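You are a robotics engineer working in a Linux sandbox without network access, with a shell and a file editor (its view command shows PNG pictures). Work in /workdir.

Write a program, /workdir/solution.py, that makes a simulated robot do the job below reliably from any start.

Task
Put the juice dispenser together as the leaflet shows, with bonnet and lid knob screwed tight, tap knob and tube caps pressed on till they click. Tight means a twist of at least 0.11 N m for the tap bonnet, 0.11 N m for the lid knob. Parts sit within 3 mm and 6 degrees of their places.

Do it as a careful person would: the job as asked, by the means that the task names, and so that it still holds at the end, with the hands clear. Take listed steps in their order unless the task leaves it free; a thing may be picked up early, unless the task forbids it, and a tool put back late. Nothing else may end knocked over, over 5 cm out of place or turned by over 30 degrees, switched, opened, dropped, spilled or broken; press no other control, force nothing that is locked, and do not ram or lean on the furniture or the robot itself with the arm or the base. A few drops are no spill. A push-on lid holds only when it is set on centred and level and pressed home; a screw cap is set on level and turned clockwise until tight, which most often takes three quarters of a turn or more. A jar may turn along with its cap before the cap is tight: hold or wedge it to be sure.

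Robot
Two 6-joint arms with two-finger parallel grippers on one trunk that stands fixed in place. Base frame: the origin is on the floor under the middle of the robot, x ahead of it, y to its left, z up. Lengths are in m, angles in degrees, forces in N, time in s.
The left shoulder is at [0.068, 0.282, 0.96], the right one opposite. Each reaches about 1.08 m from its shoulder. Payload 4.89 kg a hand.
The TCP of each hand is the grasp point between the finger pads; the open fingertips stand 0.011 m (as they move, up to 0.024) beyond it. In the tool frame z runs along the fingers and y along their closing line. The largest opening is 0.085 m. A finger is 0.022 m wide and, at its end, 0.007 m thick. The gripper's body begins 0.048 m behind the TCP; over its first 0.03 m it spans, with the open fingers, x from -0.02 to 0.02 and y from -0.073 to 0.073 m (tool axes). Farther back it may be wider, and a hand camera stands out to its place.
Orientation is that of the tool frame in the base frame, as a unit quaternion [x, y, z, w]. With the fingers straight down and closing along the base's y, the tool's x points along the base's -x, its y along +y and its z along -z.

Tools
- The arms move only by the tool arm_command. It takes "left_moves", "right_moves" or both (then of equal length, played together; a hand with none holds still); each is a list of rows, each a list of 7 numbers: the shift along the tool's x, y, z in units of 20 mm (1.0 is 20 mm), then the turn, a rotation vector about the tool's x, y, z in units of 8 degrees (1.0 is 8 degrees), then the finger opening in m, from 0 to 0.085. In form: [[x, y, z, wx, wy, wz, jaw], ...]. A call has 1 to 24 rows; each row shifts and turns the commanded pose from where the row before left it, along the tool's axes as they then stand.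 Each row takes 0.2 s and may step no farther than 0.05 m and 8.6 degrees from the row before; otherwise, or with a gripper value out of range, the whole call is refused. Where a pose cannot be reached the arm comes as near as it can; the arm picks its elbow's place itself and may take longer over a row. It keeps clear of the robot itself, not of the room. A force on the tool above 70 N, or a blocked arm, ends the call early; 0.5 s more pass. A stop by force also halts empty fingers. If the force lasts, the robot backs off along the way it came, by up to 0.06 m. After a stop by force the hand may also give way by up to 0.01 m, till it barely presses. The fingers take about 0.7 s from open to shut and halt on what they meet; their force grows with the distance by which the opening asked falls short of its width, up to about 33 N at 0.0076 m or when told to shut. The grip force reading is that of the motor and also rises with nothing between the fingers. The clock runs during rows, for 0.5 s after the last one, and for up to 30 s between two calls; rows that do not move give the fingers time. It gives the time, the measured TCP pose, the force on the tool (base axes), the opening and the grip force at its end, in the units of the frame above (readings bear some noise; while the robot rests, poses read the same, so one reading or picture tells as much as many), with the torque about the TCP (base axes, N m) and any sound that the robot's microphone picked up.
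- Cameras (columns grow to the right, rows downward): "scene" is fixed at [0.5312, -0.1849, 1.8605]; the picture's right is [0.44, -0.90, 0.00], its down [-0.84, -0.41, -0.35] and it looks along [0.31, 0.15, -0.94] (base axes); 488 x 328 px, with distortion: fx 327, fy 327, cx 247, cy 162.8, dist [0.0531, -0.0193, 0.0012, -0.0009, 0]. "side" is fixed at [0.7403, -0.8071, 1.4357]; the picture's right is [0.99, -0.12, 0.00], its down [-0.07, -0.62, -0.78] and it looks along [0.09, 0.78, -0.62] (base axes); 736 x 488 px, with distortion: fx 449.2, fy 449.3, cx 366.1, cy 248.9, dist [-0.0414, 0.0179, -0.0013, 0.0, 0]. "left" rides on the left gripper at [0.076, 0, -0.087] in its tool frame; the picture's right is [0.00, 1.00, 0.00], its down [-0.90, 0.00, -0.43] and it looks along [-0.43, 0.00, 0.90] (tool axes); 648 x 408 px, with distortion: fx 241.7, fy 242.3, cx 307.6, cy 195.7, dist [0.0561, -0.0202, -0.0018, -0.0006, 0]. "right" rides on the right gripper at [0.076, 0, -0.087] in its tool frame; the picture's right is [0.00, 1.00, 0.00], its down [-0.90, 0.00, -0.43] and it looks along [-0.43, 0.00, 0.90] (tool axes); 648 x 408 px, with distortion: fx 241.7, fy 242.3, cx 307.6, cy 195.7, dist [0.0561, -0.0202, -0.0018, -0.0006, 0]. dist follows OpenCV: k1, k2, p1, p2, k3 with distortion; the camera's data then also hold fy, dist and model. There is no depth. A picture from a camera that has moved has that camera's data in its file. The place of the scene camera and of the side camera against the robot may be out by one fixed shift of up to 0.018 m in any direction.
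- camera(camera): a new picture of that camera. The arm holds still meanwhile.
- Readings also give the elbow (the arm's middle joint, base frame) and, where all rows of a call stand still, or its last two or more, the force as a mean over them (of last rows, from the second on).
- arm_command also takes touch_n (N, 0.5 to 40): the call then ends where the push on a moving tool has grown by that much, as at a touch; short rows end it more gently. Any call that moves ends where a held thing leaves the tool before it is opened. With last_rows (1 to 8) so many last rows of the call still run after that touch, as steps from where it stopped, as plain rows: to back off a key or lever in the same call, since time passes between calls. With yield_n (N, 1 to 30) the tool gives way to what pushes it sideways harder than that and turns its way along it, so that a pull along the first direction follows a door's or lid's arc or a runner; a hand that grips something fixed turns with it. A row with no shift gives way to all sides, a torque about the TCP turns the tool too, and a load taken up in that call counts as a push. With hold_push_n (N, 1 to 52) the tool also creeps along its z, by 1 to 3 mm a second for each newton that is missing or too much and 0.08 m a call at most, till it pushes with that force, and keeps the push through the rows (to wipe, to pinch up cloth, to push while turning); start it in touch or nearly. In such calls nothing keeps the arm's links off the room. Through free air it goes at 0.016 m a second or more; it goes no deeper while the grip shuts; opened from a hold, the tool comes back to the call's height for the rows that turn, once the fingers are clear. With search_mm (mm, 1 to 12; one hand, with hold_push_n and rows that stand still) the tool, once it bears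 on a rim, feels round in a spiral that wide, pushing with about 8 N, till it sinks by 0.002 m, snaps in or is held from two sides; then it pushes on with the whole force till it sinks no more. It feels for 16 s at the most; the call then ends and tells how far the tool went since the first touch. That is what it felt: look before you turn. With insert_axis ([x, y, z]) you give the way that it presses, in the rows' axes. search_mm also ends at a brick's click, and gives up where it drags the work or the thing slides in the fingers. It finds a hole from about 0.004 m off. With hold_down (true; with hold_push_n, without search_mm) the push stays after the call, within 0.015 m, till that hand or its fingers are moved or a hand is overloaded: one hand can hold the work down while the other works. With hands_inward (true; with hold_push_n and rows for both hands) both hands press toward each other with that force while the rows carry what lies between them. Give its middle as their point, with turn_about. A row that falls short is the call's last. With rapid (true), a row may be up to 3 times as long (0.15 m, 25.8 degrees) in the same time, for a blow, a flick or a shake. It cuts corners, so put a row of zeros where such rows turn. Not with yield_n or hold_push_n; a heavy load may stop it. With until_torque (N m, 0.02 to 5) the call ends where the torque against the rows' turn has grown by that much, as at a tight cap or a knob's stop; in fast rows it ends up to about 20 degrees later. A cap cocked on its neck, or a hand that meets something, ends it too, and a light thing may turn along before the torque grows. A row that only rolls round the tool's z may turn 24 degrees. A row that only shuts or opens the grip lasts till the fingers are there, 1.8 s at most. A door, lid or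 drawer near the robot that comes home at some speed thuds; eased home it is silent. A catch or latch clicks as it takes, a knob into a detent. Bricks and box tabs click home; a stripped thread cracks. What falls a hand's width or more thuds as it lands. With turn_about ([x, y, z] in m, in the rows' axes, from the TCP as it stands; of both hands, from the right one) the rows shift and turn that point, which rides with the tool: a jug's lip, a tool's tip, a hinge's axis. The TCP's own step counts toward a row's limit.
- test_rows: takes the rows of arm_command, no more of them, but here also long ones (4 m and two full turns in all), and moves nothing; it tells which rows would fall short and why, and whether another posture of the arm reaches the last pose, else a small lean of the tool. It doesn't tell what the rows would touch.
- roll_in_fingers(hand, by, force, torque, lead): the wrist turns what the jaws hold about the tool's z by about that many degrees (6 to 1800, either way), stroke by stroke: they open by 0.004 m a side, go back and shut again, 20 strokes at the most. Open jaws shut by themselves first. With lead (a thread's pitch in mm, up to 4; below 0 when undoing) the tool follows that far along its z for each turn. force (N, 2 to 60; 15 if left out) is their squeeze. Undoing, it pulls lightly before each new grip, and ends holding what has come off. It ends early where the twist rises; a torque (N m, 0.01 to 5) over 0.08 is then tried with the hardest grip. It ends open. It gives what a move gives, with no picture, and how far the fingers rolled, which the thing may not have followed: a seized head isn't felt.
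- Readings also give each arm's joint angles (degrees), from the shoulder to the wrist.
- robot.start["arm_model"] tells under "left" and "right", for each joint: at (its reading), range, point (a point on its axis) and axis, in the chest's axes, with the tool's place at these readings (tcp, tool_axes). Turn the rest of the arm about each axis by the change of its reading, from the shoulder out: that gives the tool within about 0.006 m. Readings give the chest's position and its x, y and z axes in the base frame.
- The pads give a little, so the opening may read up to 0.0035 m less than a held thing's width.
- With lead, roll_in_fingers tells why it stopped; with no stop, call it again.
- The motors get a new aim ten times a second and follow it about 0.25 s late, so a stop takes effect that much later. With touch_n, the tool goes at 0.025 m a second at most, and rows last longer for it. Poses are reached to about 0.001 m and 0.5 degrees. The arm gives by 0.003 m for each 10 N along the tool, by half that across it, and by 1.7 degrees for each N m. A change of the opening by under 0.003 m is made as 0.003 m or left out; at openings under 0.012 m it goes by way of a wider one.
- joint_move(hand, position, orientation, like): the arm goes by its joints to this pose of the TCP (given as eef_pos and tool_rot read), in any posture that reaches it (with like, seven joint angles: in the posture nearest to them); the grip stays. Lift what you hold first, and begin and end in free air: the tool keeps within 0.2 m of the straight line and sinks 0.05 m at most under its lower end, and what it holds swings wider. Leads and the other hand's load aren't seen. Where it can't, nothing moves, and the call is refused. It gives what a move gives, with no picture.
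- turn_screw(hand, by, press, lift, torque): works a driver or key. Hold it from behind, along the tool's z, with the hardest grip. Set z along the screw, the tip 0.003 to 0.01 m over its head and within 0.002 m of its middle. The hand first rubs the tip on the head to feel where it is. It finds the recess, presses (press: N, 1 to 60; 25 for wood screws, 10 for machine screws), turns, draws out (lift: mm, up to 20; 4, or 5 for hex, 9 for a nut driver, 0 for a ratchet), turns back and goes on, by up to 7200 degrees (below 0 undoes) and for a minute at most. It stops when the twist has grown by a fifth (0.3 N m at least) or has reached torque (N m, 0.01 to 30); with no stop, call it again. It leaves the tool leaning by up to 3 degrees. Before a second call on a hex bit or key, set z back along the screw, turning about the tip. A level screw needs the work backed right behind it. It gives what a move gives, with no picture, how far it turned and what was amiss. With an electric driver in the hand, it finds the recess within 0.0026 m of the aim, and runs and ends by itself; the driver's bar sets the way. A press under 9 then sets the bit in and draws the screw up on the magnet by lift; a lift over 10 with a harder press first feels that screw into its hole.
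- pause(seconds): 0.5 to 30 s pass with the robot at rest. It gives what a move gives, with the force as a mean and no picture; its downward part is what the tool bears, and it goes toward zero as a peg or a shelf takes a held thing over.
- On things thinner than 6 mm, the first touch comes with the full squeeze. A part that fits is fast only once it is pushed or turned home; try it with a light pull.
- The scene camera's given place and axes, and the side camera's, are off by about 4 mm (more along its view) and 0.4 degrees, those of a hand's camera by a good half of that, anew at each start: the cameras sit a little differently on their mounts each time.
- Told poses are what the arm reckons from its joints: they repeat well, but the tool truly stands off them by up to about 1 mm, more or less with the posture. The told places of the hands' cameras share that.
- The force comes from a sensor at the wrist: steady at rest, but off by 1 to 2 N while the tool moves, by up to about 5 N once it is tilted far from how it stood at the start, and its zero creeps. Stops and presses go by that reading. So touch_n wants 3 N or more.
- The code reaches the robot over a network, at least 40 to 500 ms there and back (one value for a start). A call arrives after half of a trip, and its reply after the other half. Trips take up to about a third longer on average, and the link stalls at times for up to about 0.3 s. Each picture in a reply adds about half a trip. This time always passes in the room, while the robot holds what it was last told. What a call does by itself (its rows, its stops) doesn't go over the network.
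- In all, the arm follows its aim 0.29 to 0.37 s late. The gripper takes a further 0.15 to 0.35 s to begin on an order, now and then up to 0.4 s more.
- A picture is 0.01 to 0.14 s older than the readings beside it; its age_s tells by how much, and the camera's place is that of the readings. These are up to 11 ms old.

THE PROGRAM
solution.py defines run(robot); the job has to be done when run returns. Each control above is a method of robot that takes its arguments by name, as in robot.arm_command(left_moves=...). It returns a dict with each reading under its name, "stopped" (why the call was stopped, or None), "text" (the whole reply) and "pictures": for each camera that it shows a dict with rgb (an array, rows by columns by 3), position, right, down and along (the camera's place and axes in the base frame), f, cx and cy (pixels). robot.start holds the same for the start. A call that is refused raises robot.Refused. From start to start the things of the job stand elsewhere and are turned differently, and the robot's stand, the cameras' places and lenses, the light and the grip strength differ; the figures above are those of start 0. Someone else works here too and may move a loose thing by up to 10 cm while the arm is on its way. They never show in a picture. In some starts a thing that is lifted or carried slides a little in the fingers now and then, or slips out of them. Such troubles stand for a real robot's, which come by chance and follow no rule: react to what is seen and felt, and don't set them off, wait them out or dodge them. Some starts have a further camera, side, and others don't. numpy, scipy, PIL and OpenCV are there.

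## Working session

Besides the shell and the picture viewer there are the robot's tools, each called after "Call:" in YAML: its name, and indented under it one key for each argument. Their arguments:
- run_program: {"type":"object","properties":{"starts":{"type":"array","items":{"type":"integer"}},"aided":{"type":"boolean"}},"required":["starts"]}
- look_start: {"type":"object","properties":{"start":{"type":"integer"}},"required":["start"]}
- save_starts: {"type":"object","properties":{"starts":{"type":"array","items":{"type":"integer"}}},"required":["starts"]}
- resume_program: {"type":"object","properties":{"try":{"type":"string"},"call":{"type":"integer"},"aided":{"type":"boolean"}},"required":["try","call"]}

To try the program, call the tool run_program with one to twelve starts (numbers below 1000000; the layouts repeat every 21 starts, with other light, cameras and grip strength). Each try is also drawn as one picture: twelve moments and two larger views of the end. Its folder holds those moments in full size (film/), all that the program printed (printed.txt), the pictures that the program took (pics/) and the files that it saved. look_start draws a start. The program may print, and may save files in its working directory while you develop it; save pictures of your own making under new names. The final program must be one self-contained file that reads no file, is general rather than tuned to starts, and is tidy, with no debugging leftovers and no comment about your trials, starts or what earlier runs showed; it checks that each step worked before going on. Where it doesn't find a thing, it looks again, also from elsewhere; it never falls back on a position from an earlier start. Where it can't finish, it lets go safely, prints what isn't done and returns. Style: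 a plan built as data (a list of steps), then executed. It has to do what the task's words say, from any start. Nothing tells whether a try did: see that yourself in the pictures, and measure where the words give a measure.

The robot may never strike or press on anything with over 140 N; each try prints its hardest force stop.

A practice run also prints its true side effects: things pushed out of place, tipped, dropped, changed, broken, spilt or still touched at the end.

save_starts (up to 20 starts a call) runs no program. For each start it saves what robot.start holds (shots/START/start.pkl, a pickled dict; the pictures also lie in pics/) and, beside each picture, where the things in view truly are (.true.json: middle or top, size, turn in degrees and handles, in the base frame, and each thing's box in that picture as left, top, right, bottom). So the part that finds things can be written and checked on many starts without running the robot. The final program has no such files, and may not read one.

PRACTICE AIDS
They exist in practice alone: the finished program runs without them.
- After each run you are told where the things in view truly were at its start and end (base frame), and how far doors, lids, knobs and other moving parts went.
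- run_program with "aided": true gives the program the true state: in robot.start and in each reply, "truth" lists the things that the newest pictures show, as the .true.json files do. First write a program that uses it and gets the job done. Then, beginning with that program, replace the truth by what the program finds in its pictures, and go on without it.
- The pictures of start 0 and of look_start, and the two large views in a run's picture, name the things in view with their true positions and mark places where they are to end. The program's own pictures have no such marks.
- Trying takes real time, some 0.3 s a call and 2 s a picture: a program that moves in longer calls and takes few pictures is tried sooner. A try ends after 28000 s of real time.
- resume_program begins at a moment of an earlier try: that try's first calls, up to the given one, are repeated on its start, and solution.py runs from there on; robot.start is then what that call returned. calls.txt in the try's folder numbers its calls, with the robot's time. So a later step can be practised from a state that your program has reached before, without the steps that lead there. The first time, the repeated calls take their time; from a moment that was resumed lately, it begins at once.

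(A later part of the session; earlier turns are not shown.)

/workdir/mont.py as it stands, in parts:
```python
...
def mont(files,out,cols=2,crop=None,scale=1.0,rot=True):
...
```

```bash
cd /workdir && cat src/a_core.py src/b_shapes.py
```

```text
"""Assembles the juice dispenser as its leaflet shows.

Lengths are in metres and angles in degrees; the shapes of the parts alone are given in millimetres.
"""
import re
from contextlib import contextmanager
from copy import copy
from dataclasses import dataclass, replace
from functools import cache, cached_property
from itertools import chain, combinations, compress, islice, product

import cv2
import numpy as np
from scipy.ndimage import maximum_filter1d
from scipy.spatial.transform import Rotation

MM = 0.001
UP = np.array([0.0, 0.0, 1.0])
TABLE_Z = 0.74
TABLE_HALF = np.array([0.35, 0.665])


class Trouble(Exception):
    """A step did not go as it should."""


# ---------------------------------------------------------------- poses

def rot(vector):
    """Rotation matrix of a rotation vector in degrees."""
    return Rotation.from_rotvec(np.array(vector, float), degrees=True).as_matrix()


def rotvec(matrix):
    return Rotation.from_matrix(matrix).as_rotvec(degrees=True)


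def wrap(angle, period=360.0):
    return (angle + period / 2) % period - period / 2


def bearing(vector):
    return float(np.degrees(np.arctan2(vector[1], vector[0])))


def heading(angle):
    return np.array([np.cos(np.radians(angle)), np.sin(np.radians(angle)), 0.0])


def norm(vector, axis=-1):
    return np.linalg.norm(vector, axis=axis)


class Pose:
    """A rigid transform; `@` chains it with another or applies it to points."""

    def __init__(self, p=(0.0, 0.0, 0.0), R=None):
        self.p = np.array(p, float)
        self.R = np.eye(3) if R is None else R

    def __matmul__(self, other):
        if isinstance(other, Pose):
            return Pose(self @ other.p, self.R @ other.R)
        return np.asarray(other, float) @ self.R.T + self.p

    def inv(self):
        return Pose(-self.p @ self.R, self.R.T)

    def shifted(self, shift):
        return Pose(self.p + shift, self.R)

    def raised(self, height):
        return self.shifted(height * UP)

    def turned(self, angle, centre=None):
        """Turned about the vertical through `centre`."""
        centre = self.p if centre is None else centre
        turn = rot(angle * UP)
        return Pose(centre + turn @ (self.p - centre), turn @ self.R)

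    @property
    def yaw(self):
        return bearing((self.R[0, 0] + self.R[1, 1], self.R[1, 0] - self.R[0, 1]))

    @property
    def tilt(self):
        return float(np.degrees(np.arccos(np.clip(self.R[2, 2], -1, 1))))


def upright(x, y, z, yaw=0.0):
    return Pose((x, y, z), rot(yaw * UP))


DOWN = np.diag([-1.0, 1.0, -1.0])


def tool_rot(yaw, lean=0.0):
    """Fingers down, the camera looking toward `yaw`, the fingers leaning that way by `lean`."""
    return rot(yaw * UP) @ rot((0, -lean, 0)) @ DOWN


def tool_yaw(pose):
    return Pose(R=pose.R @ DOWN).yaw


def between(a, b, step, turn, long_way=False):
    """Poses from a (left out) to b. The turn about the vertical is kept apart, so a load stays level."""
    yaw_a, yaw_b = tool_yaw(a), tool_yaw(b)
    spin = wrap(yaw_b - yaw_a)
    if long_way:
        spin -= 360 * np.sign(spin)
    lean_a, lean_b = rot(-yaw_a * UP) @ a.R, rot(-yaw_b * UP) @ b.R
    swing = rotvec(lean_b @ lean_a.T)
    count = int(max(1, np.ceil(norm(b.p - a.p) / step), np.ceil(np.hypot(spin, norm(swing)) / turn)))
    t = np.arange(1, count + 1)[:, None] / count
    turns = rot((yaw_a + t * spin) * UP) @ rot(t * swing) @ lean_a
    return [Pose(p, R) for p, R in zip(a.p + t * (b.p - a.p), turns)]


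# ---------------------------------------------------------------- the arms' build

UPPER_ARM, FOREARM, WRIST_LINK, WRIST_OFFSET, TOOL_LENGTH = 0.425, 0.392, 0.1, 0.134, 0.242
OPEN = 0.085
CAMERA = (0.076, 0.0, -0.087)
STILL = (0, 0, 0, 0, 0, 0)


def arm_base(side):
    return np.array([0.06, 0.42 * side, 0.96])


def posture(side, poses):
    """Inverse kinematics with the elbow up.

    Gives for each pose the reach to spare, the last two joint angles and balls (x, y, z, radius) round the links.
    """
    p, R = np.array([q.p for q in poses]), np.array([q.R for q in poses])
    base, z = arm_base(side), R[:, :, 2]
    wrist = p - TOOL_LENGTH * z - base
    radius = np.maximum(norm(wrist[:, :2]), 0.2)
    phi = np.arctan2(wrist[:, 1], wrist[:, 0]) + side * np.arcsin(WRIST_OFFSET / radius)
    out = np.c_[np.cos(phi), np.sin(phi), 0 * phi]
    across = np.cross(UP, out)
    link = np.cross(z, across)
    bend = np.degrees(np.arctan2(norm(link), -side * (z * across).sum(1)))
    link /= np.maximum(norm(link), 1e-6)[:, None]
    roll = np.degrees(np.arctan2((np.cross(link, R[:, :, 0]) * z).sum(1), -(link * R[:, :, 0]).sum(1)))
    inner = wrist - WRIST_LINK * link
    ahead, above = (inner * out).sum(1), inner[:, 2]
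    span = np.hypot(ahead, above)
    cosine = (UPPER_ARM ** 2 + span ** 2 - FOREARM ** 2) / (2 * UPPER_ARM * span)
    lift = np.arctan2(above, ahead) + np.arccos(np.clip(cosine, -1, 1))
    elbow = UPPER_ARM * (np.cos(lift)[:, None] * out + np.sin(lift)[:, None] * UP)
    fore = inner + side * 0.127 * across
    links = [(wrist, 0.055), ((wrist + inner) / 2, 0.048), (inner, 0.055), (inner - 0.02 * link, 0.055),
             ((inner + fore) / 2, 0.048), (fore + side * 0.01 * across, 0.058), (elbow, 0.075),
             (elbow - side * 0.13 * across, 0.075)]
    links += [(fore + t * (elbow - fore), 0.047) for t in np.linspace(0.15, 0.85, 6)]
    balls = np.stack([np.c_[base + at, np.full(len(p), r)] for at, r in links], 1)
    return UPPER_ARM + FOREARM - span, bend, roll, balls


def tip_reach(opening):
    """How far the fingertips stand beyond the TCP."""
    return np.sqrt(0.0575 ** 2 - (opening / 2 - 0.0057) ** 2) - 0.033


def hand_balls(opening):
    """Balls (x, y, z, radius) round the hand, the block on its back and its camera, in the tool frame."""
    w, tip = opening / 2 / MM, tip_reach(opening) / MM
    quarter = [(7.5, w + 3.5, tip - 4, 4), (7.5, w + 3.5, tip - 15, 4), (7.5, w + 3.5, tip - 28, 4),
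               (2, w + 9, tip - 18, 6), (2, w + 10, tip - 33, 8), (8, w + 25.5, tip - 51, 7.5),
               (12, w + 7.5, tip - 44.5, 8), (8, (w + 85) / 2, (tip - 120) / 2, 8),
               (7, 60, -70, 9), (7, 60, -85, 9), (6, 40, -80, 14), (10, 18, -88, 20), (27, 8, -92, 11)]
    balls = [(a * x, b * y, z, r) for x, y, z, r in quarter for a in (-1, 1) for b in (-1, 1)]
    balls += [(-49, y, z, 7) for y, z in [*product((-11, 11), (-89, -102, -115)), (0, -89)]]
    balls += [(0, 0, -118, 41), (0, 0, -150, 43), (0, 0, -190, 45), (81, 0, -98, 32), (52, 0, -120, 22)]
    return np.array(balls, float) * MM


# ---------------------------------------------------------------- the parts' shapes

@dataclass
class Solid:
    """An upright cylinder, cone or box in a part's frame (mm): hollow if it has a wall, open below if a mouth."""
    z0: float
    z1: float
    r: float = 0.0
    half: tuple = (0.0, 0.0)
    at: tuple = (0.0, 0.0)
    wall: float = 0.0
    taper: float = 0.0
    mouth: float = 0.0
    edges: str = "top foot side"
    opaque: bool = True

    def radius(self, z):
        return self.r - self.taper * np.clip((self.z1 - z) / (self.z1 - self.z0), 0, 1)

    def distance(self, points):
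        """Signed distance of points in the part's frame (m)."""
        q = np.abs(points[..., :2] / MM - self.at) - self.half
        flat = norm(np.maximum(q, 0)) + np.minimum(q.max(-1), 0) - self.radius(points[..., 2] / MM)
        if self.wall:
            flat = np.maximum(flat, -flat - self.wall)
        high = np.abs(points[..., 2] / MM - (self.z0 + self.z1) / 2) - (self.z1 - self.z0) / 2
        return (np.hypot(np.maximum(flat, 0), np.maximum(high, 0)) + np.minimum(np.maximum(flat, high), 0)) * MM

    def rim(self, z, inset=0.0):
        """Points with tangents along a level outline."""
        if self.r:
            count = int(np.clip(self.r * 0.8 + 16, 12, 72)) // 4 * 4
            a = (np.arange(count) + 0.5) * 2 * np.pi / count
            out = np.c_[np.cos(a), np.sin(a)]
            flat, tangent = (self.radius(z) - inset) * out, out[:, ::-1] * (-1, 1)
        else:
            corners = np.array([(1, 1), (-1, 1), (-1, -1), (1, -1)]) * np.subtract(self.half, inset)
            sides = [(a, b, int(np.clip(length / 3, 0, 20))) for a, b, length in
                     zip(corners, np.roll(corners, -1, 0), 2 * self.half)]
            flat = np.vstack([np.linspace(a, b, n + 2)[1:-1] for a, b, n in sides])
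            tangent = np.vstack([np.tile((b - a) / norm(b - a), (n, 1)) for a, b, n in sides])
        return np.c_[flat + self.at, np.full(len(flat), z), tangent, np.zeros(len(flat))]

    def flanks(self, eye):
        """Points with tangents along the upright outlines that an eye (mm) sees."""
        heights = np.linspace(self.z0, self.z1, 2 + int(np.clip((self.z1 - self.z0) / 4, 2, 10)))[1:-1]
        if not self.r:
            feet = np.array(list(product((-1, 1), repeat=2))) * self.half + self.at
            return np.array([[*foot, z, *UP] for foot in feet for z in heights])
        slope, to_eye = self.taper / (self.z1 - self.z0), eye[:2] - self.at
        cosine = (self.r + slope * (eye[2] - self.z1)) / max(norm(to_eye), 1e-6)
        ways = [heading(bearing(to_eye) + sign * np.degrees(np.arccos(np.clip(cosine, -1, 1)))) for sign in (-1, 1)]
        points = [[*(self.at + self.radius(z) * way[:2]), z, *(UP + slope * way)] for way in ways for z in heights]
        return np.array(points)[:len(points) if abs(cosine) < 1 else 0]

    def brow(self, eye):
        """What an eye (mm) sees of a rounded top rim: the stretch that faces away from it."""
        rim = self.rim(self.z1)
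        return rim[((rim[:, :2] - self.at) * (rim[:, :2] - eye[:2])).sum(1) > 0]

    def outline(self, eye):
        makers = {"top": lambda: self.rim(self.z1), "bore": lambda: self.rim(self.z1, self.wall),
                  "foot": lambda: self.rim(self.z0), "brow": lambda: self.brow(eye / MM),
                  "side": lambda: self.flanks(eye / MM)}
        mouth = self.rim(self.z0, self.r - self.mouth) if self.mouth else np.zeros((0, 6))
        return np.vstack([mouth] + [makers[edge]() for edge in self.edges.split()])


def tube(radius):
    return [Solid(2, 112, radius, wall=3.2, edges="top bore foot side"), Solid(0, 2, radius, taper=1.5, edges="foot"),
            Solid(1, 108, radius - 2, edges="")]


# Each frame lies in the middle of the part's foot (stand and tank: on the tank's axis), x toward the front.
SHAPES = {
    "stand": [Solid(0.5, 11.5, half=(127.5, 84.3), at=(43.4, 0), edges="top foot"),
              Solid(11.5, 16.6, half=(31.4, 53.5), at=(130, 0), wall=2.5, edges="top bore"),
              Solid(11.5, 105, 57.8, edges="side"), Solid(105, 112, 81, edges=""),
              Solid(112, 126, 81, wall=5.4, edges="top bore")],
    "pan": [Solid(0, 19.8, half=(27.9, 49.9), wall=2.8, edges="top bore foot side"),
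            Solid(0, 4, half=(27, 49), edges="")],
    "grate": [Solid(12, 15.3, half=(24.2, 46), edges="top"),
              *(Solid(15.3, 30.5, half=(10.6, 1.2), at=(0, y), edges="top side") for y in (44.7, -44.7)),
              *(Solid(0, 12, half=(24, 2.4), at=(0, y), edges="foot") for y in (43.6, -43.6))],
    "tank": [Solid(0.8, 134.8, 74.9, wall=3.7, edges="top bore foot", opaque=False),
             Solid(4, 25.7, 23.6, at=(0, -34), wall=3.3, edges="top bore"),
             Solid(4, 25.7, 19.6, at=(0, 36), wall=3.3, edges="top bore"),
             Solid(11.7, 45.7, 14.9, at=(125, 0), wall=4.5, edges="top bore foot side"),
             Solid(15, 30, half=(18, 7), at=(93, 0), edges="")],
    "plunger": [Solid(0.5, 24, 10), Solid(24, 57.3, 2.9, edges="top side")],
    "bonnet": [Solid(0, 15.9, 20, wall=16.6, mouth=15.2, edges="top bore foot side")],
    "tap knob": [Solid(0, 10.5, 8.7, mouth=3.3, edges="foot side"), Solid(10.5, 16, 12.5, taper=3.8, edges="side"),
                 Solid(16, 23.8, 12.4, edges="brow side"), Solid(23.8, 25.7, 11.1, edges="top", opaque=False)],
    "ice tube": tube(19.9),
    "infuser": tube(15.9),
    "ice cap": [Solid(0, 14.4, 23.3, mouth=20.3)],
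    "infuser cap": [Solid(0, 14.4, 19.3, mouth=16.3)],
    "lid": [Solid(8, 11.5, 76.6, edges="top"), Solid(0, 8, 70, edges=""), Solid(12, 25.7, 13.9),
            Solid(25.7, 37.8, 2.7, edges="top side")],
    "lid knob": [Solid(0, 16.6, 11, mouth=3.3, edges="foot side"), Solid(16.6, 26.8, 16.8)],
    "leaflet": [Solid(-3, 0, half=(150, 212), at=(150, 0), edges="top")],
}
BODY = ("stand", "tank")
# The other ways in which a part can lie on the table, as turns from upright.
ON_SIDE, ON_END, ON_HEAD = (0, 90, 0), (90, 0, 0), (0, 180, 0)
TUMBLES = {"pan": [ON_SIDE, ON_END, ON_HEAD], "grate": [ON_SIDE, ON_END, ON_HEAD], "plunger": [ON_SIDE],
           "tap knob": [(0, 78, 0), (0, 98, 0), ON_HEAD], "lid knob": [(0, 72, 0), (0, 96, 0), ON_HEAD],
           "lid": [], "stand": [], "tank": []}


def is_round(name):
    return all(solid.r and solid.at == (0, 0) for solid in SHAPES[name])


def turnable(name, pose):
    """Whether turning the part about the vertical makes any difference."""
    return not is_round(name) or 20 < pose.tilt < 160


@cache
def hull(name):
    """Points along all rims of a part."""
    rims = [solid.rim(z)[:, :3] for solid in SHAPES[name] for z in (solid.z0, solid.z1)]
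    corners = [(*solid.at + np.multiply(solid.half, signs), z) for solid in SHAPES[name]
               for signs in product((-1, 1), repeat=2) for z in (solid.z0, solid.z1)]
    return np.unique(np.vstack([rim[::1 + len(rim) // 20] for rim in rims] + corners), axis=0) * MM


def middle(name):
    """The point halfway up a part's axis."""
    return hull(name)[:, 2].max() / 2 * UP


def end_for_end(name):
    """The turn that puts a part on its head."""
    return Pose(2 * middle(name), rot(ON_HEAD))


def heights(name, pose):
    """Of the part's lowest and highest point."""
    z = (pose @ hull(name))[:, 2]
    return z.min(), z.max()


def grounded(name, pose):
    return pose.raised(TABLE_Z - heights(name, pose)[0])


def resting(name, R):
    """The pose of a part, turned by R, that lies on the level of the origin with its middle above it."""
    pose = Pose(-R @ middle(name), R)
    return pose.raised(-heights(name, pose)[0]) if pose.tilt > 0.1 else Pose(R=R)


def rests(name):
    return [resting(name, rot(turn)) for turn in [(0, 0, 0), *TUMBLES.get(name, [ON_SIDE, ON_HEAD])]]


def distance_to(name, pose, points):
    local = pose.inv() @ points
    return np.min([solid.distance(local) for solid in SHAPES[name]], 0)


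@cache
def extent(name):
    """How far the part reaches from its frame's origin."""
    return max(np.hypot(norm(np.abs(solid.at) + solid.half) + solid.r, solid.z1) for solid in SHAPES[name]) * MM


def girth(name):
    """The radius of the part's widest piece."""
    return max(norm(solid.half) + solid.r for solid in SHAPES[name]) * MM


@cache
def own_balls(name):
    """Balls round a part, in its own frame."""
    balls = [[*point / MM, 0] for point in hull(name)]
    for solid in SHAPES[name]:
        size = np.array([solid.half[0] + solid.r, solid.half[1] + solid.r, (solid.z1 - solid.z0) / 2])
        radius = np.clip(size.min(), 4, 12)
        inner = np.maximum(size - radius, 0)
        for z in np.linspace(-inner[2], inner[2], 1 + int(np.ceil(inner[2] / 12))):
            count = 1 + int(np.ceil(inner[:2].max() / 4))
            for a in np.linspace(0, 360, count, endpoint=False) if solid.r else ():
                balls.append([*(solid.at + inner[0] * heading(a)[:2]), z + solid.z0 + size[2], radius])
            for i, j in product((-1, 0, 1), repeat=2) if not solid.r else ():
                balls.append([*(solid.at + inner[:2] * (i, j)), z + solid.z0 + size[2], radius])
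    return np.unique(np.array(balls), axis=0) * MM


def balls_round(name, pose):
    return np.c_[pose @ own_balls(name)[:, :3], own_balls(name)[:, 3]]


def gap_between(name, pose, other, other_pose):
    balls = balls_round(name, pose)
    return (distance_to(other, other_pose, balls[:, :3]) - balls[:, 3]).min()
```

```bash
cd /workdir && ls runs/039_start171/pics/*.png | xargs -n1 basename | tr '\n' ' ' | tail -c 1500; echo; grep -n "" runs/039_start171/calls.txt | sed -n '440,500p' | cut -d: -f2 | tr '\n' ';'; cat mont.py | head -30; cat crop.py; cat rp.py; cat src/x_dev.py
```

```text
.png 207_left.png 211_left.png 278_left.png 284_left.png 290_left.png 291_scene.png 295_left.png 308_left.png 312_left.png 320_right.png 335_right.png 344_left.png 350_left.png 351_scene.png 354_left.png 364_left.png 370_left.png 376_left.png 377_scene.png 380_left.png 393_left.png 399_left.png 405_left.png 406_scene.png 409_left.png 421_left.png 425_left.png 438_left.png 443_left.png 449_left.png 450_scene.png 454_left.png 463_left.png 467_left.png 478_left.png 484_right.png 488_right.png 494_right.png 495_scene.png 498_scene.png 502_left.png 505_left.png 508_left.png 511_left.png 514_left.png 517_left.png 522_right.png 525_right.png 528_right.png 532_right.png 535_right.png 538_right.png 544_left.png 548_left.png 552_left.png 556_left.png 561_left.png 565_left.png 570_right.png 576_left.png 579_left.png 582_left.png 585_left.png 589_right.png 594_left.png 600_right.png 604_right.png 608_right.png 613_left.png 619_left.png 623_left.png 628_left.png 632_left.png 638_left.png 642_left.png 646_left.png 648_scene.png 651_left.png 654_left.png 657_left.png 660_left.png 663_left.png 666_left.png 670_right.png 673_right.png 676_right.png 679_right.png 682_right.png 685_right.png 691_left.png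 695_left.png 700_scene.png 703_left.png 706_left.png 709_left.png 712_left.png 715_left.png 718_left.png 722_right.png 725_right.png 728_right.png 731_right.png 734_right.png 737_right.png 743_left.png 748_left.png 753_right.png 758_left.png 762_left.png 767_left.png 773_left.png 774_scene.png 
440 809.8 s pause;441 809.9 s camera;442 812.8 s arm_command;443 821.2 s arm_command;444 822.3 s pause;445 822.5 s camera;446 823.8 s arm_command;447 827.1 s arm_command;448 828.9 s arm_command;449 831.0 s arm_command;450 832.1 s pause;451 832.3 s camera;452 832.5 s camera;453 836.1 s arm_command;454 840.3 s arm_command;455 840.4 s camera;456 842.8 s arm_command;457 845.2 s arm_command;458 846.4 s pause;459 846.5 s camera;460 849.2 s arm_command;461 850.4 s pause;462 850.5 s camera;463 852.8 s arm_command;464 854.0 s pause;465 854.1 s camera;466 857.0 s arm_command;467 858.2 s pause;468 858.4 s camera;469 861.3 s arm_command;470 862.5 s pause;471 862.6 s camera;472 865.5 s arm_command;473 866.7 s pause;474 866.9 s camera;475 868.9 s arm_command;476 872.6 s arm_command;477 875.4 s arm_command;478 876.6 s pause;479 876.7 s camera;480 879.4 s arm_command;481 880.6 s pause;482 880.7 s camera;483 883.0 s arm_command;484 884.2 s pause;485 884.4 s camera;486 887.3 s arm_command;487 888.4 s pause;488 888.6 s camera;489 891.5 s arm_command;490 892.7 s pause;491 892.8 s camera;492 895.7 s arm_command;493 896.9 s pause;494 897.0 s camera;495 931.1 s arm_command;496 934.5 s arm_command;497 938.1 s arm_command;498 939.3 s pause;499 939.5 s camera;500 943.6 s arm_command;import sys,glob
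from PIL import Image, ImageDraw
def mont(files,out,cols=2,crop=None,scale=1.0,rot=True):
    ims=[]
    for f in files:
        im=Image.open(f).convert('RGB')
        if crop: im=im.crop(crop)
        if rot: im=im.rotate(180)
        im=im.resize((int(im.size[0]*scale),int(im.size[1]*scale)),Image.LANCZOS)
        ImageDraw.Draw(im).text((3,3),f.split('/')[-1],fill=(255,255,0));ims.append(im)
    W=max(i.size[0] for i in ims);H=max(i.size[1] for i in ims)
    M=Image.new('RGB',(W*cols,H*((len(ims)+cols-1)//cols)))
    for k,im in enumerate(ims): M.paste(im,((k%cols)*W,(k//cols)*H))
    M.save(out)
def pics(run): return [f for f in sorted(glob.glob(f'runs/{run}*/pics/*.png')) if '/000_' not in f]
# crop.py run name k k k ... [run name k ...] : crops round the true centre
from dev import *
it=[];a=sys.argv[1:]
while a:
    x=a.pop(0)
    if not x.isdigit(): L=snaps(x);n=a.pop(0);continue
    e=L[int(x)];v=view(e,e['m']);t=[t for t in e['truth'] if TRUE_NAMES.get(t['name'])==n][0]
    r=extent(n)*float(os.environ.get('R',.6));pts=np.array(t['centre'])+r*np.array([v.pose.R[:,0],-v.pose.R[:,0],v.pose.R[:,1],-v.pose.R[:,1]])
    it.append((v,v.project(pts),'%s %s t%s'%(x,t['centre'],t['tilt'])))
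overlay(it,'v/a.png',cols=min(4,len(it)),size=380,pad=2)
from dev import *
class Refused(Exception): pass
class Bot:
    Refused=Refused
    def __init__(s): s.start=pickle.load(open('shots/0/start.pkl','rb'))
def replay(run,k):
    e=snaps(run)[k];job=Job(Bot());R=job.room
    R.table=Pose(*e['table']);R.things=dict(e['things']);R.hosts=dict(e['hosts']);R.known=True
    for a,p in zip(job.arms,e['arms']): a.pose=a.aim=Pose(*p)
    return job,e
def why(a,poses):
    b=a.balls(poses,max(a.jaw,a.width),bool(a.load));R=a.room
    out={n:(distance_to(n,P,b[...,:3])-b[...,3]).min(1) for n,P in R.things.items() if n!=a.load}
    out['other']=a.ball_gaps(poses,a.jaw)[:,-1];out['spare']=posture(a.side,poses)[0];out['walls']=R.clearance(b,list(R.things)).min(1)
    for n,g in out.items():
        if g.min()<.016: print('   ',n,(g/MM).round().astype(int).tolist())
import pickle
np.set_printoptions(precision=4, suppress=True, linewidth=200)
TRUE_NAMES = {"juice dispenser stand": "stand", "drip pan": "pan", "drip grate": "grate", "juice tank": "tank", "tap plunger": "plunger",
    "ice tube": "ice tube", "fruit infuser": "infuser", "tank lid": "lid", "tap bonnet": "bonnet", "tap knob": "tap knob",
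    "ice tube cap": "ice cap", "fruit infuser cap": "infuser cap", "lid knob": "lid knob", "juice dispenser leaflet": "leaflet"}
def true_poses(truth):
    out = {}
    for t in truth:
        n = TRUE_NAMES.get(t["name"])
        if n is None: continue
        yaw = t["yaw"] - 90
        P = upright(*t["centre"][:2], t["foot_top_z"][0], yaw)
        if n == "stand": P = P @ Pose((-0.0435, 0, 0))
        if n == "tank": P = P @ Pose((-0.0325, 0, 0))
        if n == "leaflet":
            P = upright(*t["centre"][:2], 0.75, t["yaw"] + 90) @ Pose((-0.085, 0, 0), rot((0, -56, 0)))
        P.true_tilt = t["tilt"]
        out[n] = P
    return out
```

```bash
cd /workdir && python3 -c "
from mont import *
p='runs/039_start171/pics/'
mont([p+f+'.png' for f in ['494_right','498_scene','600_right','608_right','648_scene','695_left','700_scene','773_left','774_scene']],'v/a.png',cols=3,scale=.8,rot=False)
"
```

```text
(no output)
```

View /workdir/v/a.png

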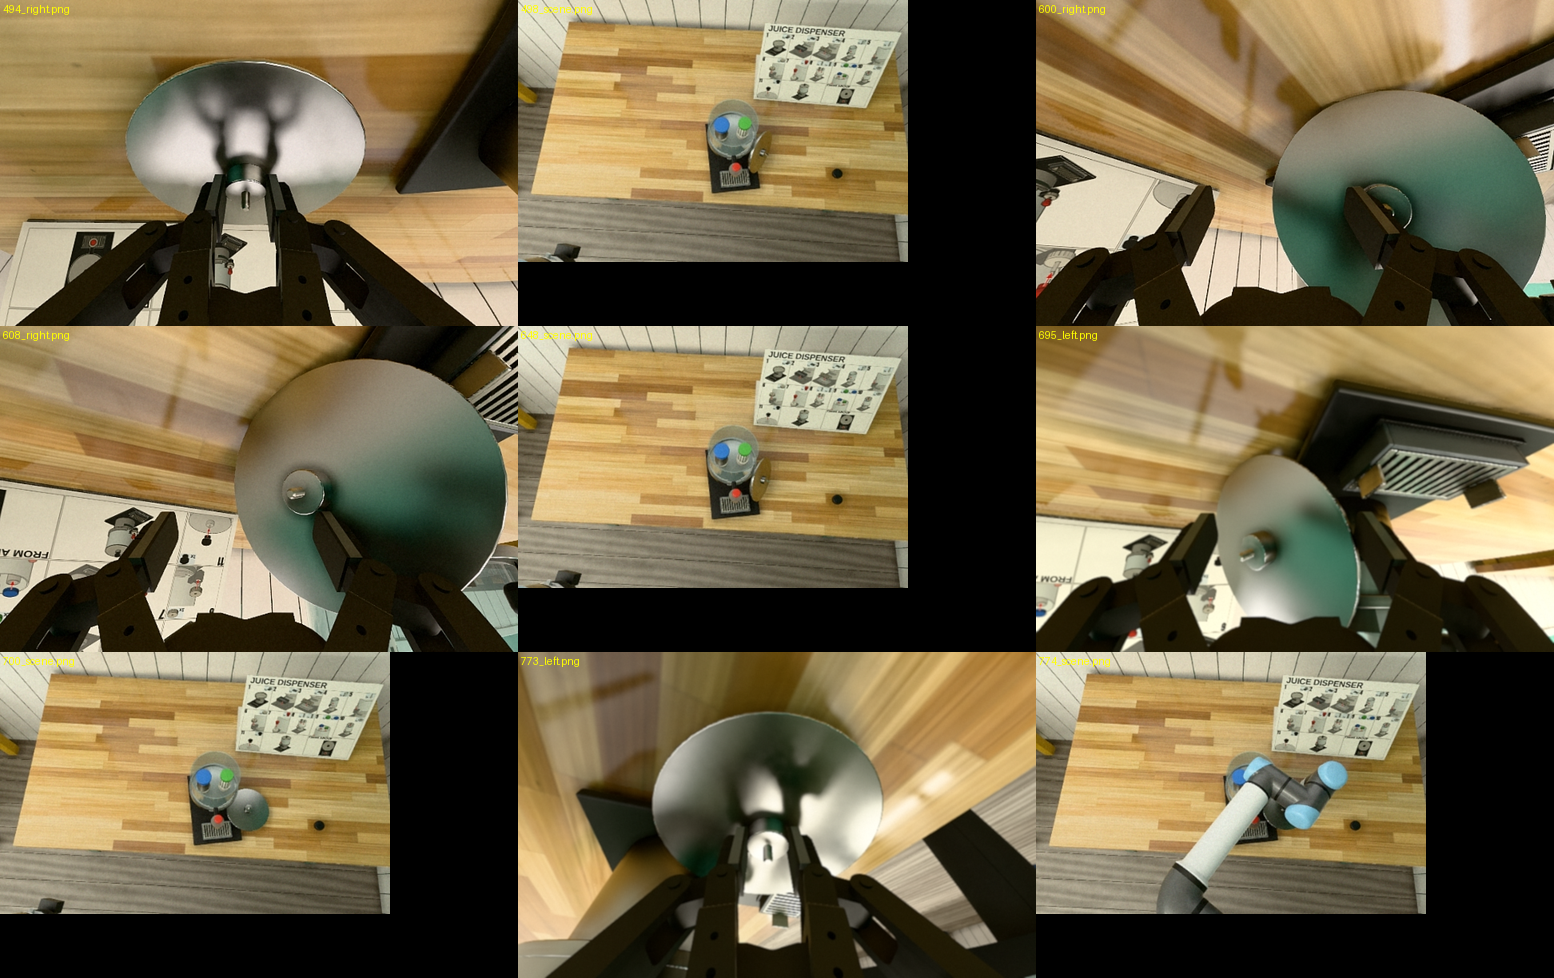

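```bash
cd /workdir && cat src/c_wfind.py; cat src/y_drop.py; cat dev.py | head -60
```

```text
# ---------------------------------------------------------------- finding things

# For each part, the lowest and highest (red - green, blue - green, brightness) of its top, in logarithms.
TINTS = {
    "tap knob": ((0.5, -0.5, -0.8), (1.6, 0.1, 0.6)),
    "ice cap": ((-1.2, 0.2, -0.8), (-0.25, 0.9, 0.7)),
    "infuser cap": ((-1.1, -1.4, -0.8), (-0.3, -0.45, 0.6)),
    "lid knob": ((-0.45, -0.5, -3.0), (0.25, 0.25, -0.4)),
    "ice tube": ((-0.45, -0.9, -3.5), (0.5, 0.2, -1.1)),
    "infuser": ((-0.1, -0.45, -0.8), (0.15, 0.1, 0.4)),
    "pan": ((-0.12, -0.15, -0.6), (0.08, 0.15, 0.4)),
    "bonnet": ((-0.1, -0.27, -0.4), (0.1, 0.1, 1.2)),
    "plunger": ((-0.08, -0.2, 0.2), (0.1, 0.1, 1.2)),
}
CELL, BORDER = 0.002, 100


def tint_match(name, pose, views, others):
    """How well the part's colour suits it (0 to 1)."""
    if name not in TINTS or name == "ice tube" and pose.tilt > 30:
        return 1.0
    solid = max(SHAPES[name], key=lambda s: s.r + s.half[0])
    height = solid.z1 - (solid.z1 - solid.z0) * pose.tilt / 180
    spots = pose @ (solid.rim(height, 0.45 * (solid.r + solid.half[0]))[:, :3] * MM)
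    tints = []
    for view in views:
        pixels = view.project(spots)
        shown = view.sees(pixels) & unhidden(spots, view.pose.p, others)
        if shown.mean() > 0.5:
            red, green, blue = np.log(np.median(view.sample(view.rgb, pixels)[shown], 0) + 10)
            tints.append((red - green, blue - green, (red + green + blue) / 3 - view.level))
    if not tints:
        return 0.5
    tint = np.median(tints, 0)
    leeway = (0.08, 0.12, 0.25 if pose.tilt < 3 else 0.6)
    return float(np.exp(-0.5 * norm((tint - np.clip(tint, *TINTS[name])) / leeway) ** 2))


def level_outline(name, pose):
    """What shows from straight above of a part's more or less level edges."""
    eye = 0.6 * UP
    outline = placed(pose, whole_outline(name, pose, eye))
    return outline[(np.abs(outline[:, 5]) < 0.6) & unhidden(outline[:, :3], eye, {name: pose})]


def propped(name, rest, most):
    """A rest, and the same tilted by up to that angle as if propped on something."""
    half = np.abs((hull(name) - middle(name)) @ rest.R.T).max(0)
    about_y, about_x = (np.linspace(-most, most, 1 + 2 * round(np.radians(most) * h / 0.007)) for h in half[:2])
    about_y, about_x = about_y * (len(about_y) > 1), about_x * (len(about_x) > 1 and not is_round(name))
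    turns = {(abs(x), abs(y) if rest.tilt % 180 < 1 else y, 0) for x in about_x for y in about_y}
    return [resting(name, rot(turn) @ rest.R) for turn in sorted(turns)]


def settled(name, pose):
    """The pose lying plainly on the table if it is near that. A round part's y axis is made level."""
    centre = pose @ middle(name)
    if is_round(name):
        R = rot(bearing(pose.R[:, 2]) * UP) @ rot((0, pose.tilt, 0))
        pose = Pose(centre - R @ middle(name), R)
    for rest, half_turn in product(rests(name), (0, 180)):
        turn = Pose(R=pose.R @ rot(half_turn * UP) @ rest.R.T)
        plain = upright(*centre[:2], TABLE_Z, turn.yaw) @ rest
        if turn.tilt < 12 and heights(name, pose)[1] < heights(name, plain)[1] + 0.006:
            return plain
    return pose


@dataclass
class Find:
    """A pose of a part, how well the pictures bear it out (0 to 1), and how much speaks for it in all."""
    pose: Pose
    merit: float
    evidence: float


class Chart:
    """Edges that several views agree on, in level planes over a patch of the table.

    What the `known` things ({name: pose}) cover is left out. Colours count only in views from `overhead`.
    """

    def __init__(self, views, room, frame, half, known, overhead=True):
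        self.views, self.room, self.frame, self.known, self.overhead = views, room, frame, known, overhead
        self.axes = [np.arange(-h, h, CELL) for h in half]
        self.shape = len(self.axes[1]), len(self.axes[0])
        self.planes = {}

    def colour_blind(self):
        """The same chart for a polished part, which may mirror any colour."""
        chart = copy(self)
        chart.overhead = False
        return chart

    @cached_property
    def covers(self):
        """For each view and pixel: how high the tallest known thing is that shows there."""
        covers = [np.zeros(view.clear.shape, np.float32) for view in self.views]
        bodies = [pose @ (np.vstack([solid.rim(solid.z0), solid.rim(solid.z1)])[:, :3] * MM)
                  for name, pose in self.known.items() for solid in SHAPES[name] if solid.opaque]
        for body, (view, cover) in product(sorted(bodies, key=lambda b: b[:, 2].max()), zip(self.views, covers)):
            cv2.fillConvexPoly(cover, cv2.convexHull(view.project(body).astype(np.int32)), body[:, 2].max())
        return [cv2.dilate(cover, np.ones((3, 3))) for cover in covers]

    def plane(self, level):
        if level not in self.planes:
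            grid = self.frame @ np.stack(np.meshgrid(*self.axes, [level * 2 * CELL]), -1)[:, :, 0]
            total, weights = 0.0, 0.15
            for view, cover in zip(self.views, self.covers):
                pixels = view.project(grid)
                shown = view.sees(pixels) & (view.sample(cover, pixels, cv2.INTER_NEAREST) < grid[..., 2] + 0.006)
                steep = np.maximum((view.pose.p[2] - grid[..., 2]) / norm(grid - view.pose.p), 0) ** 3
                weight = (steep * cv2.erode(shown.astype(np.uint8), np.ones((3, 3))))[..., None]
                total, weights = total + weight * edge_grain(view.sample(view.rgb, pixels), 0.04), weights + weight
            self.planes[level] = [np.pad(np.float32(total / weights)[..., k], BORDER) for k in (0, 1)]
        return self.planes[level]

    def response(self, outline, corner=(0, 0), shape=None):
        """How well an outline (chart's axes) is borne out with its origin at each cell, or at those of a window."""
        height, width = shape or self.shape
        score = np.zeros((height, width), np.float32)
        cells = np.round(outline[:, :3] / CELL / (1, 1, 2)).astype(int) + (corner[1] + BORDER, corner[0] + BORDER, 0)
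        for (column, row, level), weights in zip(cells, -doubled(outline[:, 3:]) / len(outline)):
            for plane, weight in zip(self.plane(level), weights):
                cv2.scaleAdd(plane[row:row + height, column:column + width], weight, score, score)
        return score

    def peaks(self, outlines):
        """The cells over the table where one of the outlines fits, the best first: (cell, place, which outline)."""
        best, which = np.full(self.shape, -1.0, np.float32), np.zeros(self.shape, int)
        for k, outline in enumerate(outlines):
            score = self.response(outline)
            which[score > best] = k
            best = np.maximum(best, score)
        cells = np.argwhere(best == cv2.dilate(best, np.ones((9, 9))))
        for row, column in cells[np.argsort(-best[tuple(cells.T)])[:300]]:
            place = self.frame @ Pose((self.axes[0][column], self.axes[1][row], 0))
            if self.room.over_table(place.p):
                yield (row, column), place, which[row, column]

    def candidates(self, name, ways):
        """Free poses of a part that lies in one of these ways, turned anyhow, the likeliest first."""
        options = []
        for way in ways:
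            outline = level_outline(name, way)
            circles = np.abs((outline[:, :2] * outline[:, 3:5]).sum(1)) < 1e-6
            if circles.mean() > 0.2 and way.tilt % 180 < 1:
                options.append((way, outline[circles]))
                continue
            for yaw in np.linspace(0, 360, int(norm(outline[:, :2]).max() / MM * 1.3), endpoint=False):
                turn = upright(0, 0, 0, yaw)
                options.append((turn @ way, placed(turn, outline[::1 + len(outline) // 60])))
        for cell, place, k in self.peaks([outline for _, outline in options]):
            pose = options[k][0]
            if name in BODY:
                pose = max((upright(0, 0, 0, yaw) for yaw in np.arange(0, 360, 1.5)),
                           key=lambda turn: self.response(placed(turn, outline[~circles]), cell, (1, 1)))
            if self.frame.p[2] > TABLE_Z + 0.1 or self.room.fits(name, place @ pose):
                yield place @ pose

    def nearest_views(self, pose):
        views = [view for view in self.views if view.sees(view.project(pose.p[None]))[0]]
        return sorted(views, key=lambda view: norm(view.pose.p - pose.p))[:4]

    def tint(self, name, pose, others):
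        return tint_match(name, pose, self.nearest_views(pose), others) if self.overhead else 1.0

    def judge(self, name, pose, rise=0.0, tilt=0.0):
        """Fits a pose to the views nearest to it, letting it rise (mm) and tilt by about that much."""
        sights = self.room.sights(name, pose, self.nearest_views(pose))
        if not sights:
            return Find(pose, 0.0, 0.0)
        pose, support = fit_outline(pose, sights, (4, 4, rise, tilt, tilt, 4 * turnable(name, pose)))
        shown = max(len(outline) / len(whole_outline(name, pose, view.pose.p)) for view, outline in sights)
        merit = support * min(1.0, 2.5 * shown) * (0.3 + 0.7 * self.tint(name, pose, self.room.without(name)))
        return Find(pose, merit, (merit - 0.3) * sum(len(outline) for _, outline in sights))

    def standing(self, name):
        """The best find of a part that stands upright on the table."""
        poses = list(islice(self.candidates(name, [Pose()]), 8))
        if name in self.room.hosts.values():
            last = self.room.things[name]
            sights = self.room.sights(name, last, self.nearest_views(last))
            poses.append(best_match(last, sights, shift_grid((110, 110, 0), 2.5)))
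        return max((self.judge(name, pose) for pose in poses or [self.frame]), key=lambda find: find.merit)

    def lying(self, name, floors, tilt):
        """Finds of a part that lies anyhow on one of these floors, the best first."""
        finds = []
        for rest, floor in product(rests(name), floors):
            ways = [way.raised(floor) for way in propped(name, rest, tilt)]
            poses = (pose for pose in self.candidates(name, ways) if self.tint(name, pose, {}) > 0.1)
            finds += [self.judge(name, pose, 2, 3) for pose in islice(poses, 4)]
        finds = [find for find in finds if heights(name, find.pose)[0] > TABLE_Z - 0.005]
        return sorted(finds, key=lambda find: -find.evidence)


# practice only: open the fingers during some carries to rehearse the recovery
_LIMIT = 5500; _DROPS = {}
def _dropper(r, k, kw):
    if not _JOB or k != "arm_command": return kw
    if not _DROPS:
        rng = np.random.default_rng(int(abs(_JOB[0].arms[0].first.p[0]) * 1e6) + int(r.start["pictures"]["scene"]["f"] * 10))
        _DROPS.update({n: int(rng.integers(1, 14)) for n in rng.choice([n for n in SEATS if n != "tank"], 3, replace=False)}, x=0)
    for a in _JOB[0].arms:
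        rows = kw.get(a.name + "_moves")
        if rows and a.load in _DROPS and len(rows) > 7 and "touch_n" not in kw:
            j = min(_DROPS.pop(a.load), int(len(rows) * 0.55)); _log("FORCED", a.load, j, len(rows))
            w = a.width + 0.012
            kw[a.name + "_moves"] = rows[:j] + [[*x[:6], w] for x in rows[j:j + 2]] + [[0] * 6 + [w]] * 3 + [[0] * 7] * 3
    return kw
_HOOK.append(_dropper)
import glob,pickle,time,sys,os
from PIL import Image, ImageDraw
for f in sorted(glob.glob('/workdir/src/[a-w]_*.py'))+['/workdir/src/x_dev.py']:
    exec(compile(open(f).read(),f,'exec'))
def dataset(path):
    log=pickle.load(open(path,'rb'))
    for e in log: e['pic']['rgb']=cv2.imdecode(e['pic']['rgb'],1)
    return log
DATA=sorted(glob.glob('/workdir/runs/*/data.pkl'))
def overlay(items,out,cols=6,size=264,gamma=.75,pad=8):
    """items: (view, pixels, label)"""
    M=Image.new('RGB',(cols*size,size*((len(items)+cols-1)//cols)))
    for k,(v,uv,label) in enumerate(items):
        lo=np.maximum(uv.min(0),0);hi=np.minimum(uv.max(0),v.rgb.shape[1::-1]);c=(lo+hi)/2;r=(hi-lo).max()/2+pad
        s=size/2/r;A=np.array([[-s,0,size/2+s*c[0]],[0,-s,size/2+s*c[1]]])
        im=cv2.warpAffine((255*(np.clip(v.rgb,0,255)/255)**gamma).astype(np.uint8),A,(size,size),flags=cv2.INTER_CUBIC)
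        for u in uv@A[:,:2].T+A[:,2]: cv2.circle(im,(int(u[0]*8),int(u[1]*8)),5,(255,0,255),-1,cv2.LINE_AA,3)
        cv2.putText(im,label,(3,12),0,.4,(0,0,255));M.paste(Image.fromarray(im),((k%cols)*size,(k//cols)*size))
    M.save(out)

def mnt(m): return Pose(m[:3]*MM,rot(m[3:]))
def view(e,m=None):
    return View(e['pic'],e['tool'] and Pose(*e['tool']),e['width'],Pose() if m is None else m if isinstance(m,Pose) else mnt(m))
def snaps(run):
    L=dataset(glob.glob(f'/workdir/runs/{run}*/snap.pkl')[-1] if not os.path.exists(f'/workdir/runs/{run}/snap.pkl') else f'/workdir/runs/{run}/snap.pkl')
    for e in L:
        e['things']={n:Pose(*p) for n,p in e['things'].items()}
        m=[x['mount'] for x in L if x['cam']==e['cam'] and x['mount']];e['m']=Pose(*m[0]) if m else None
    return [None]+L
```

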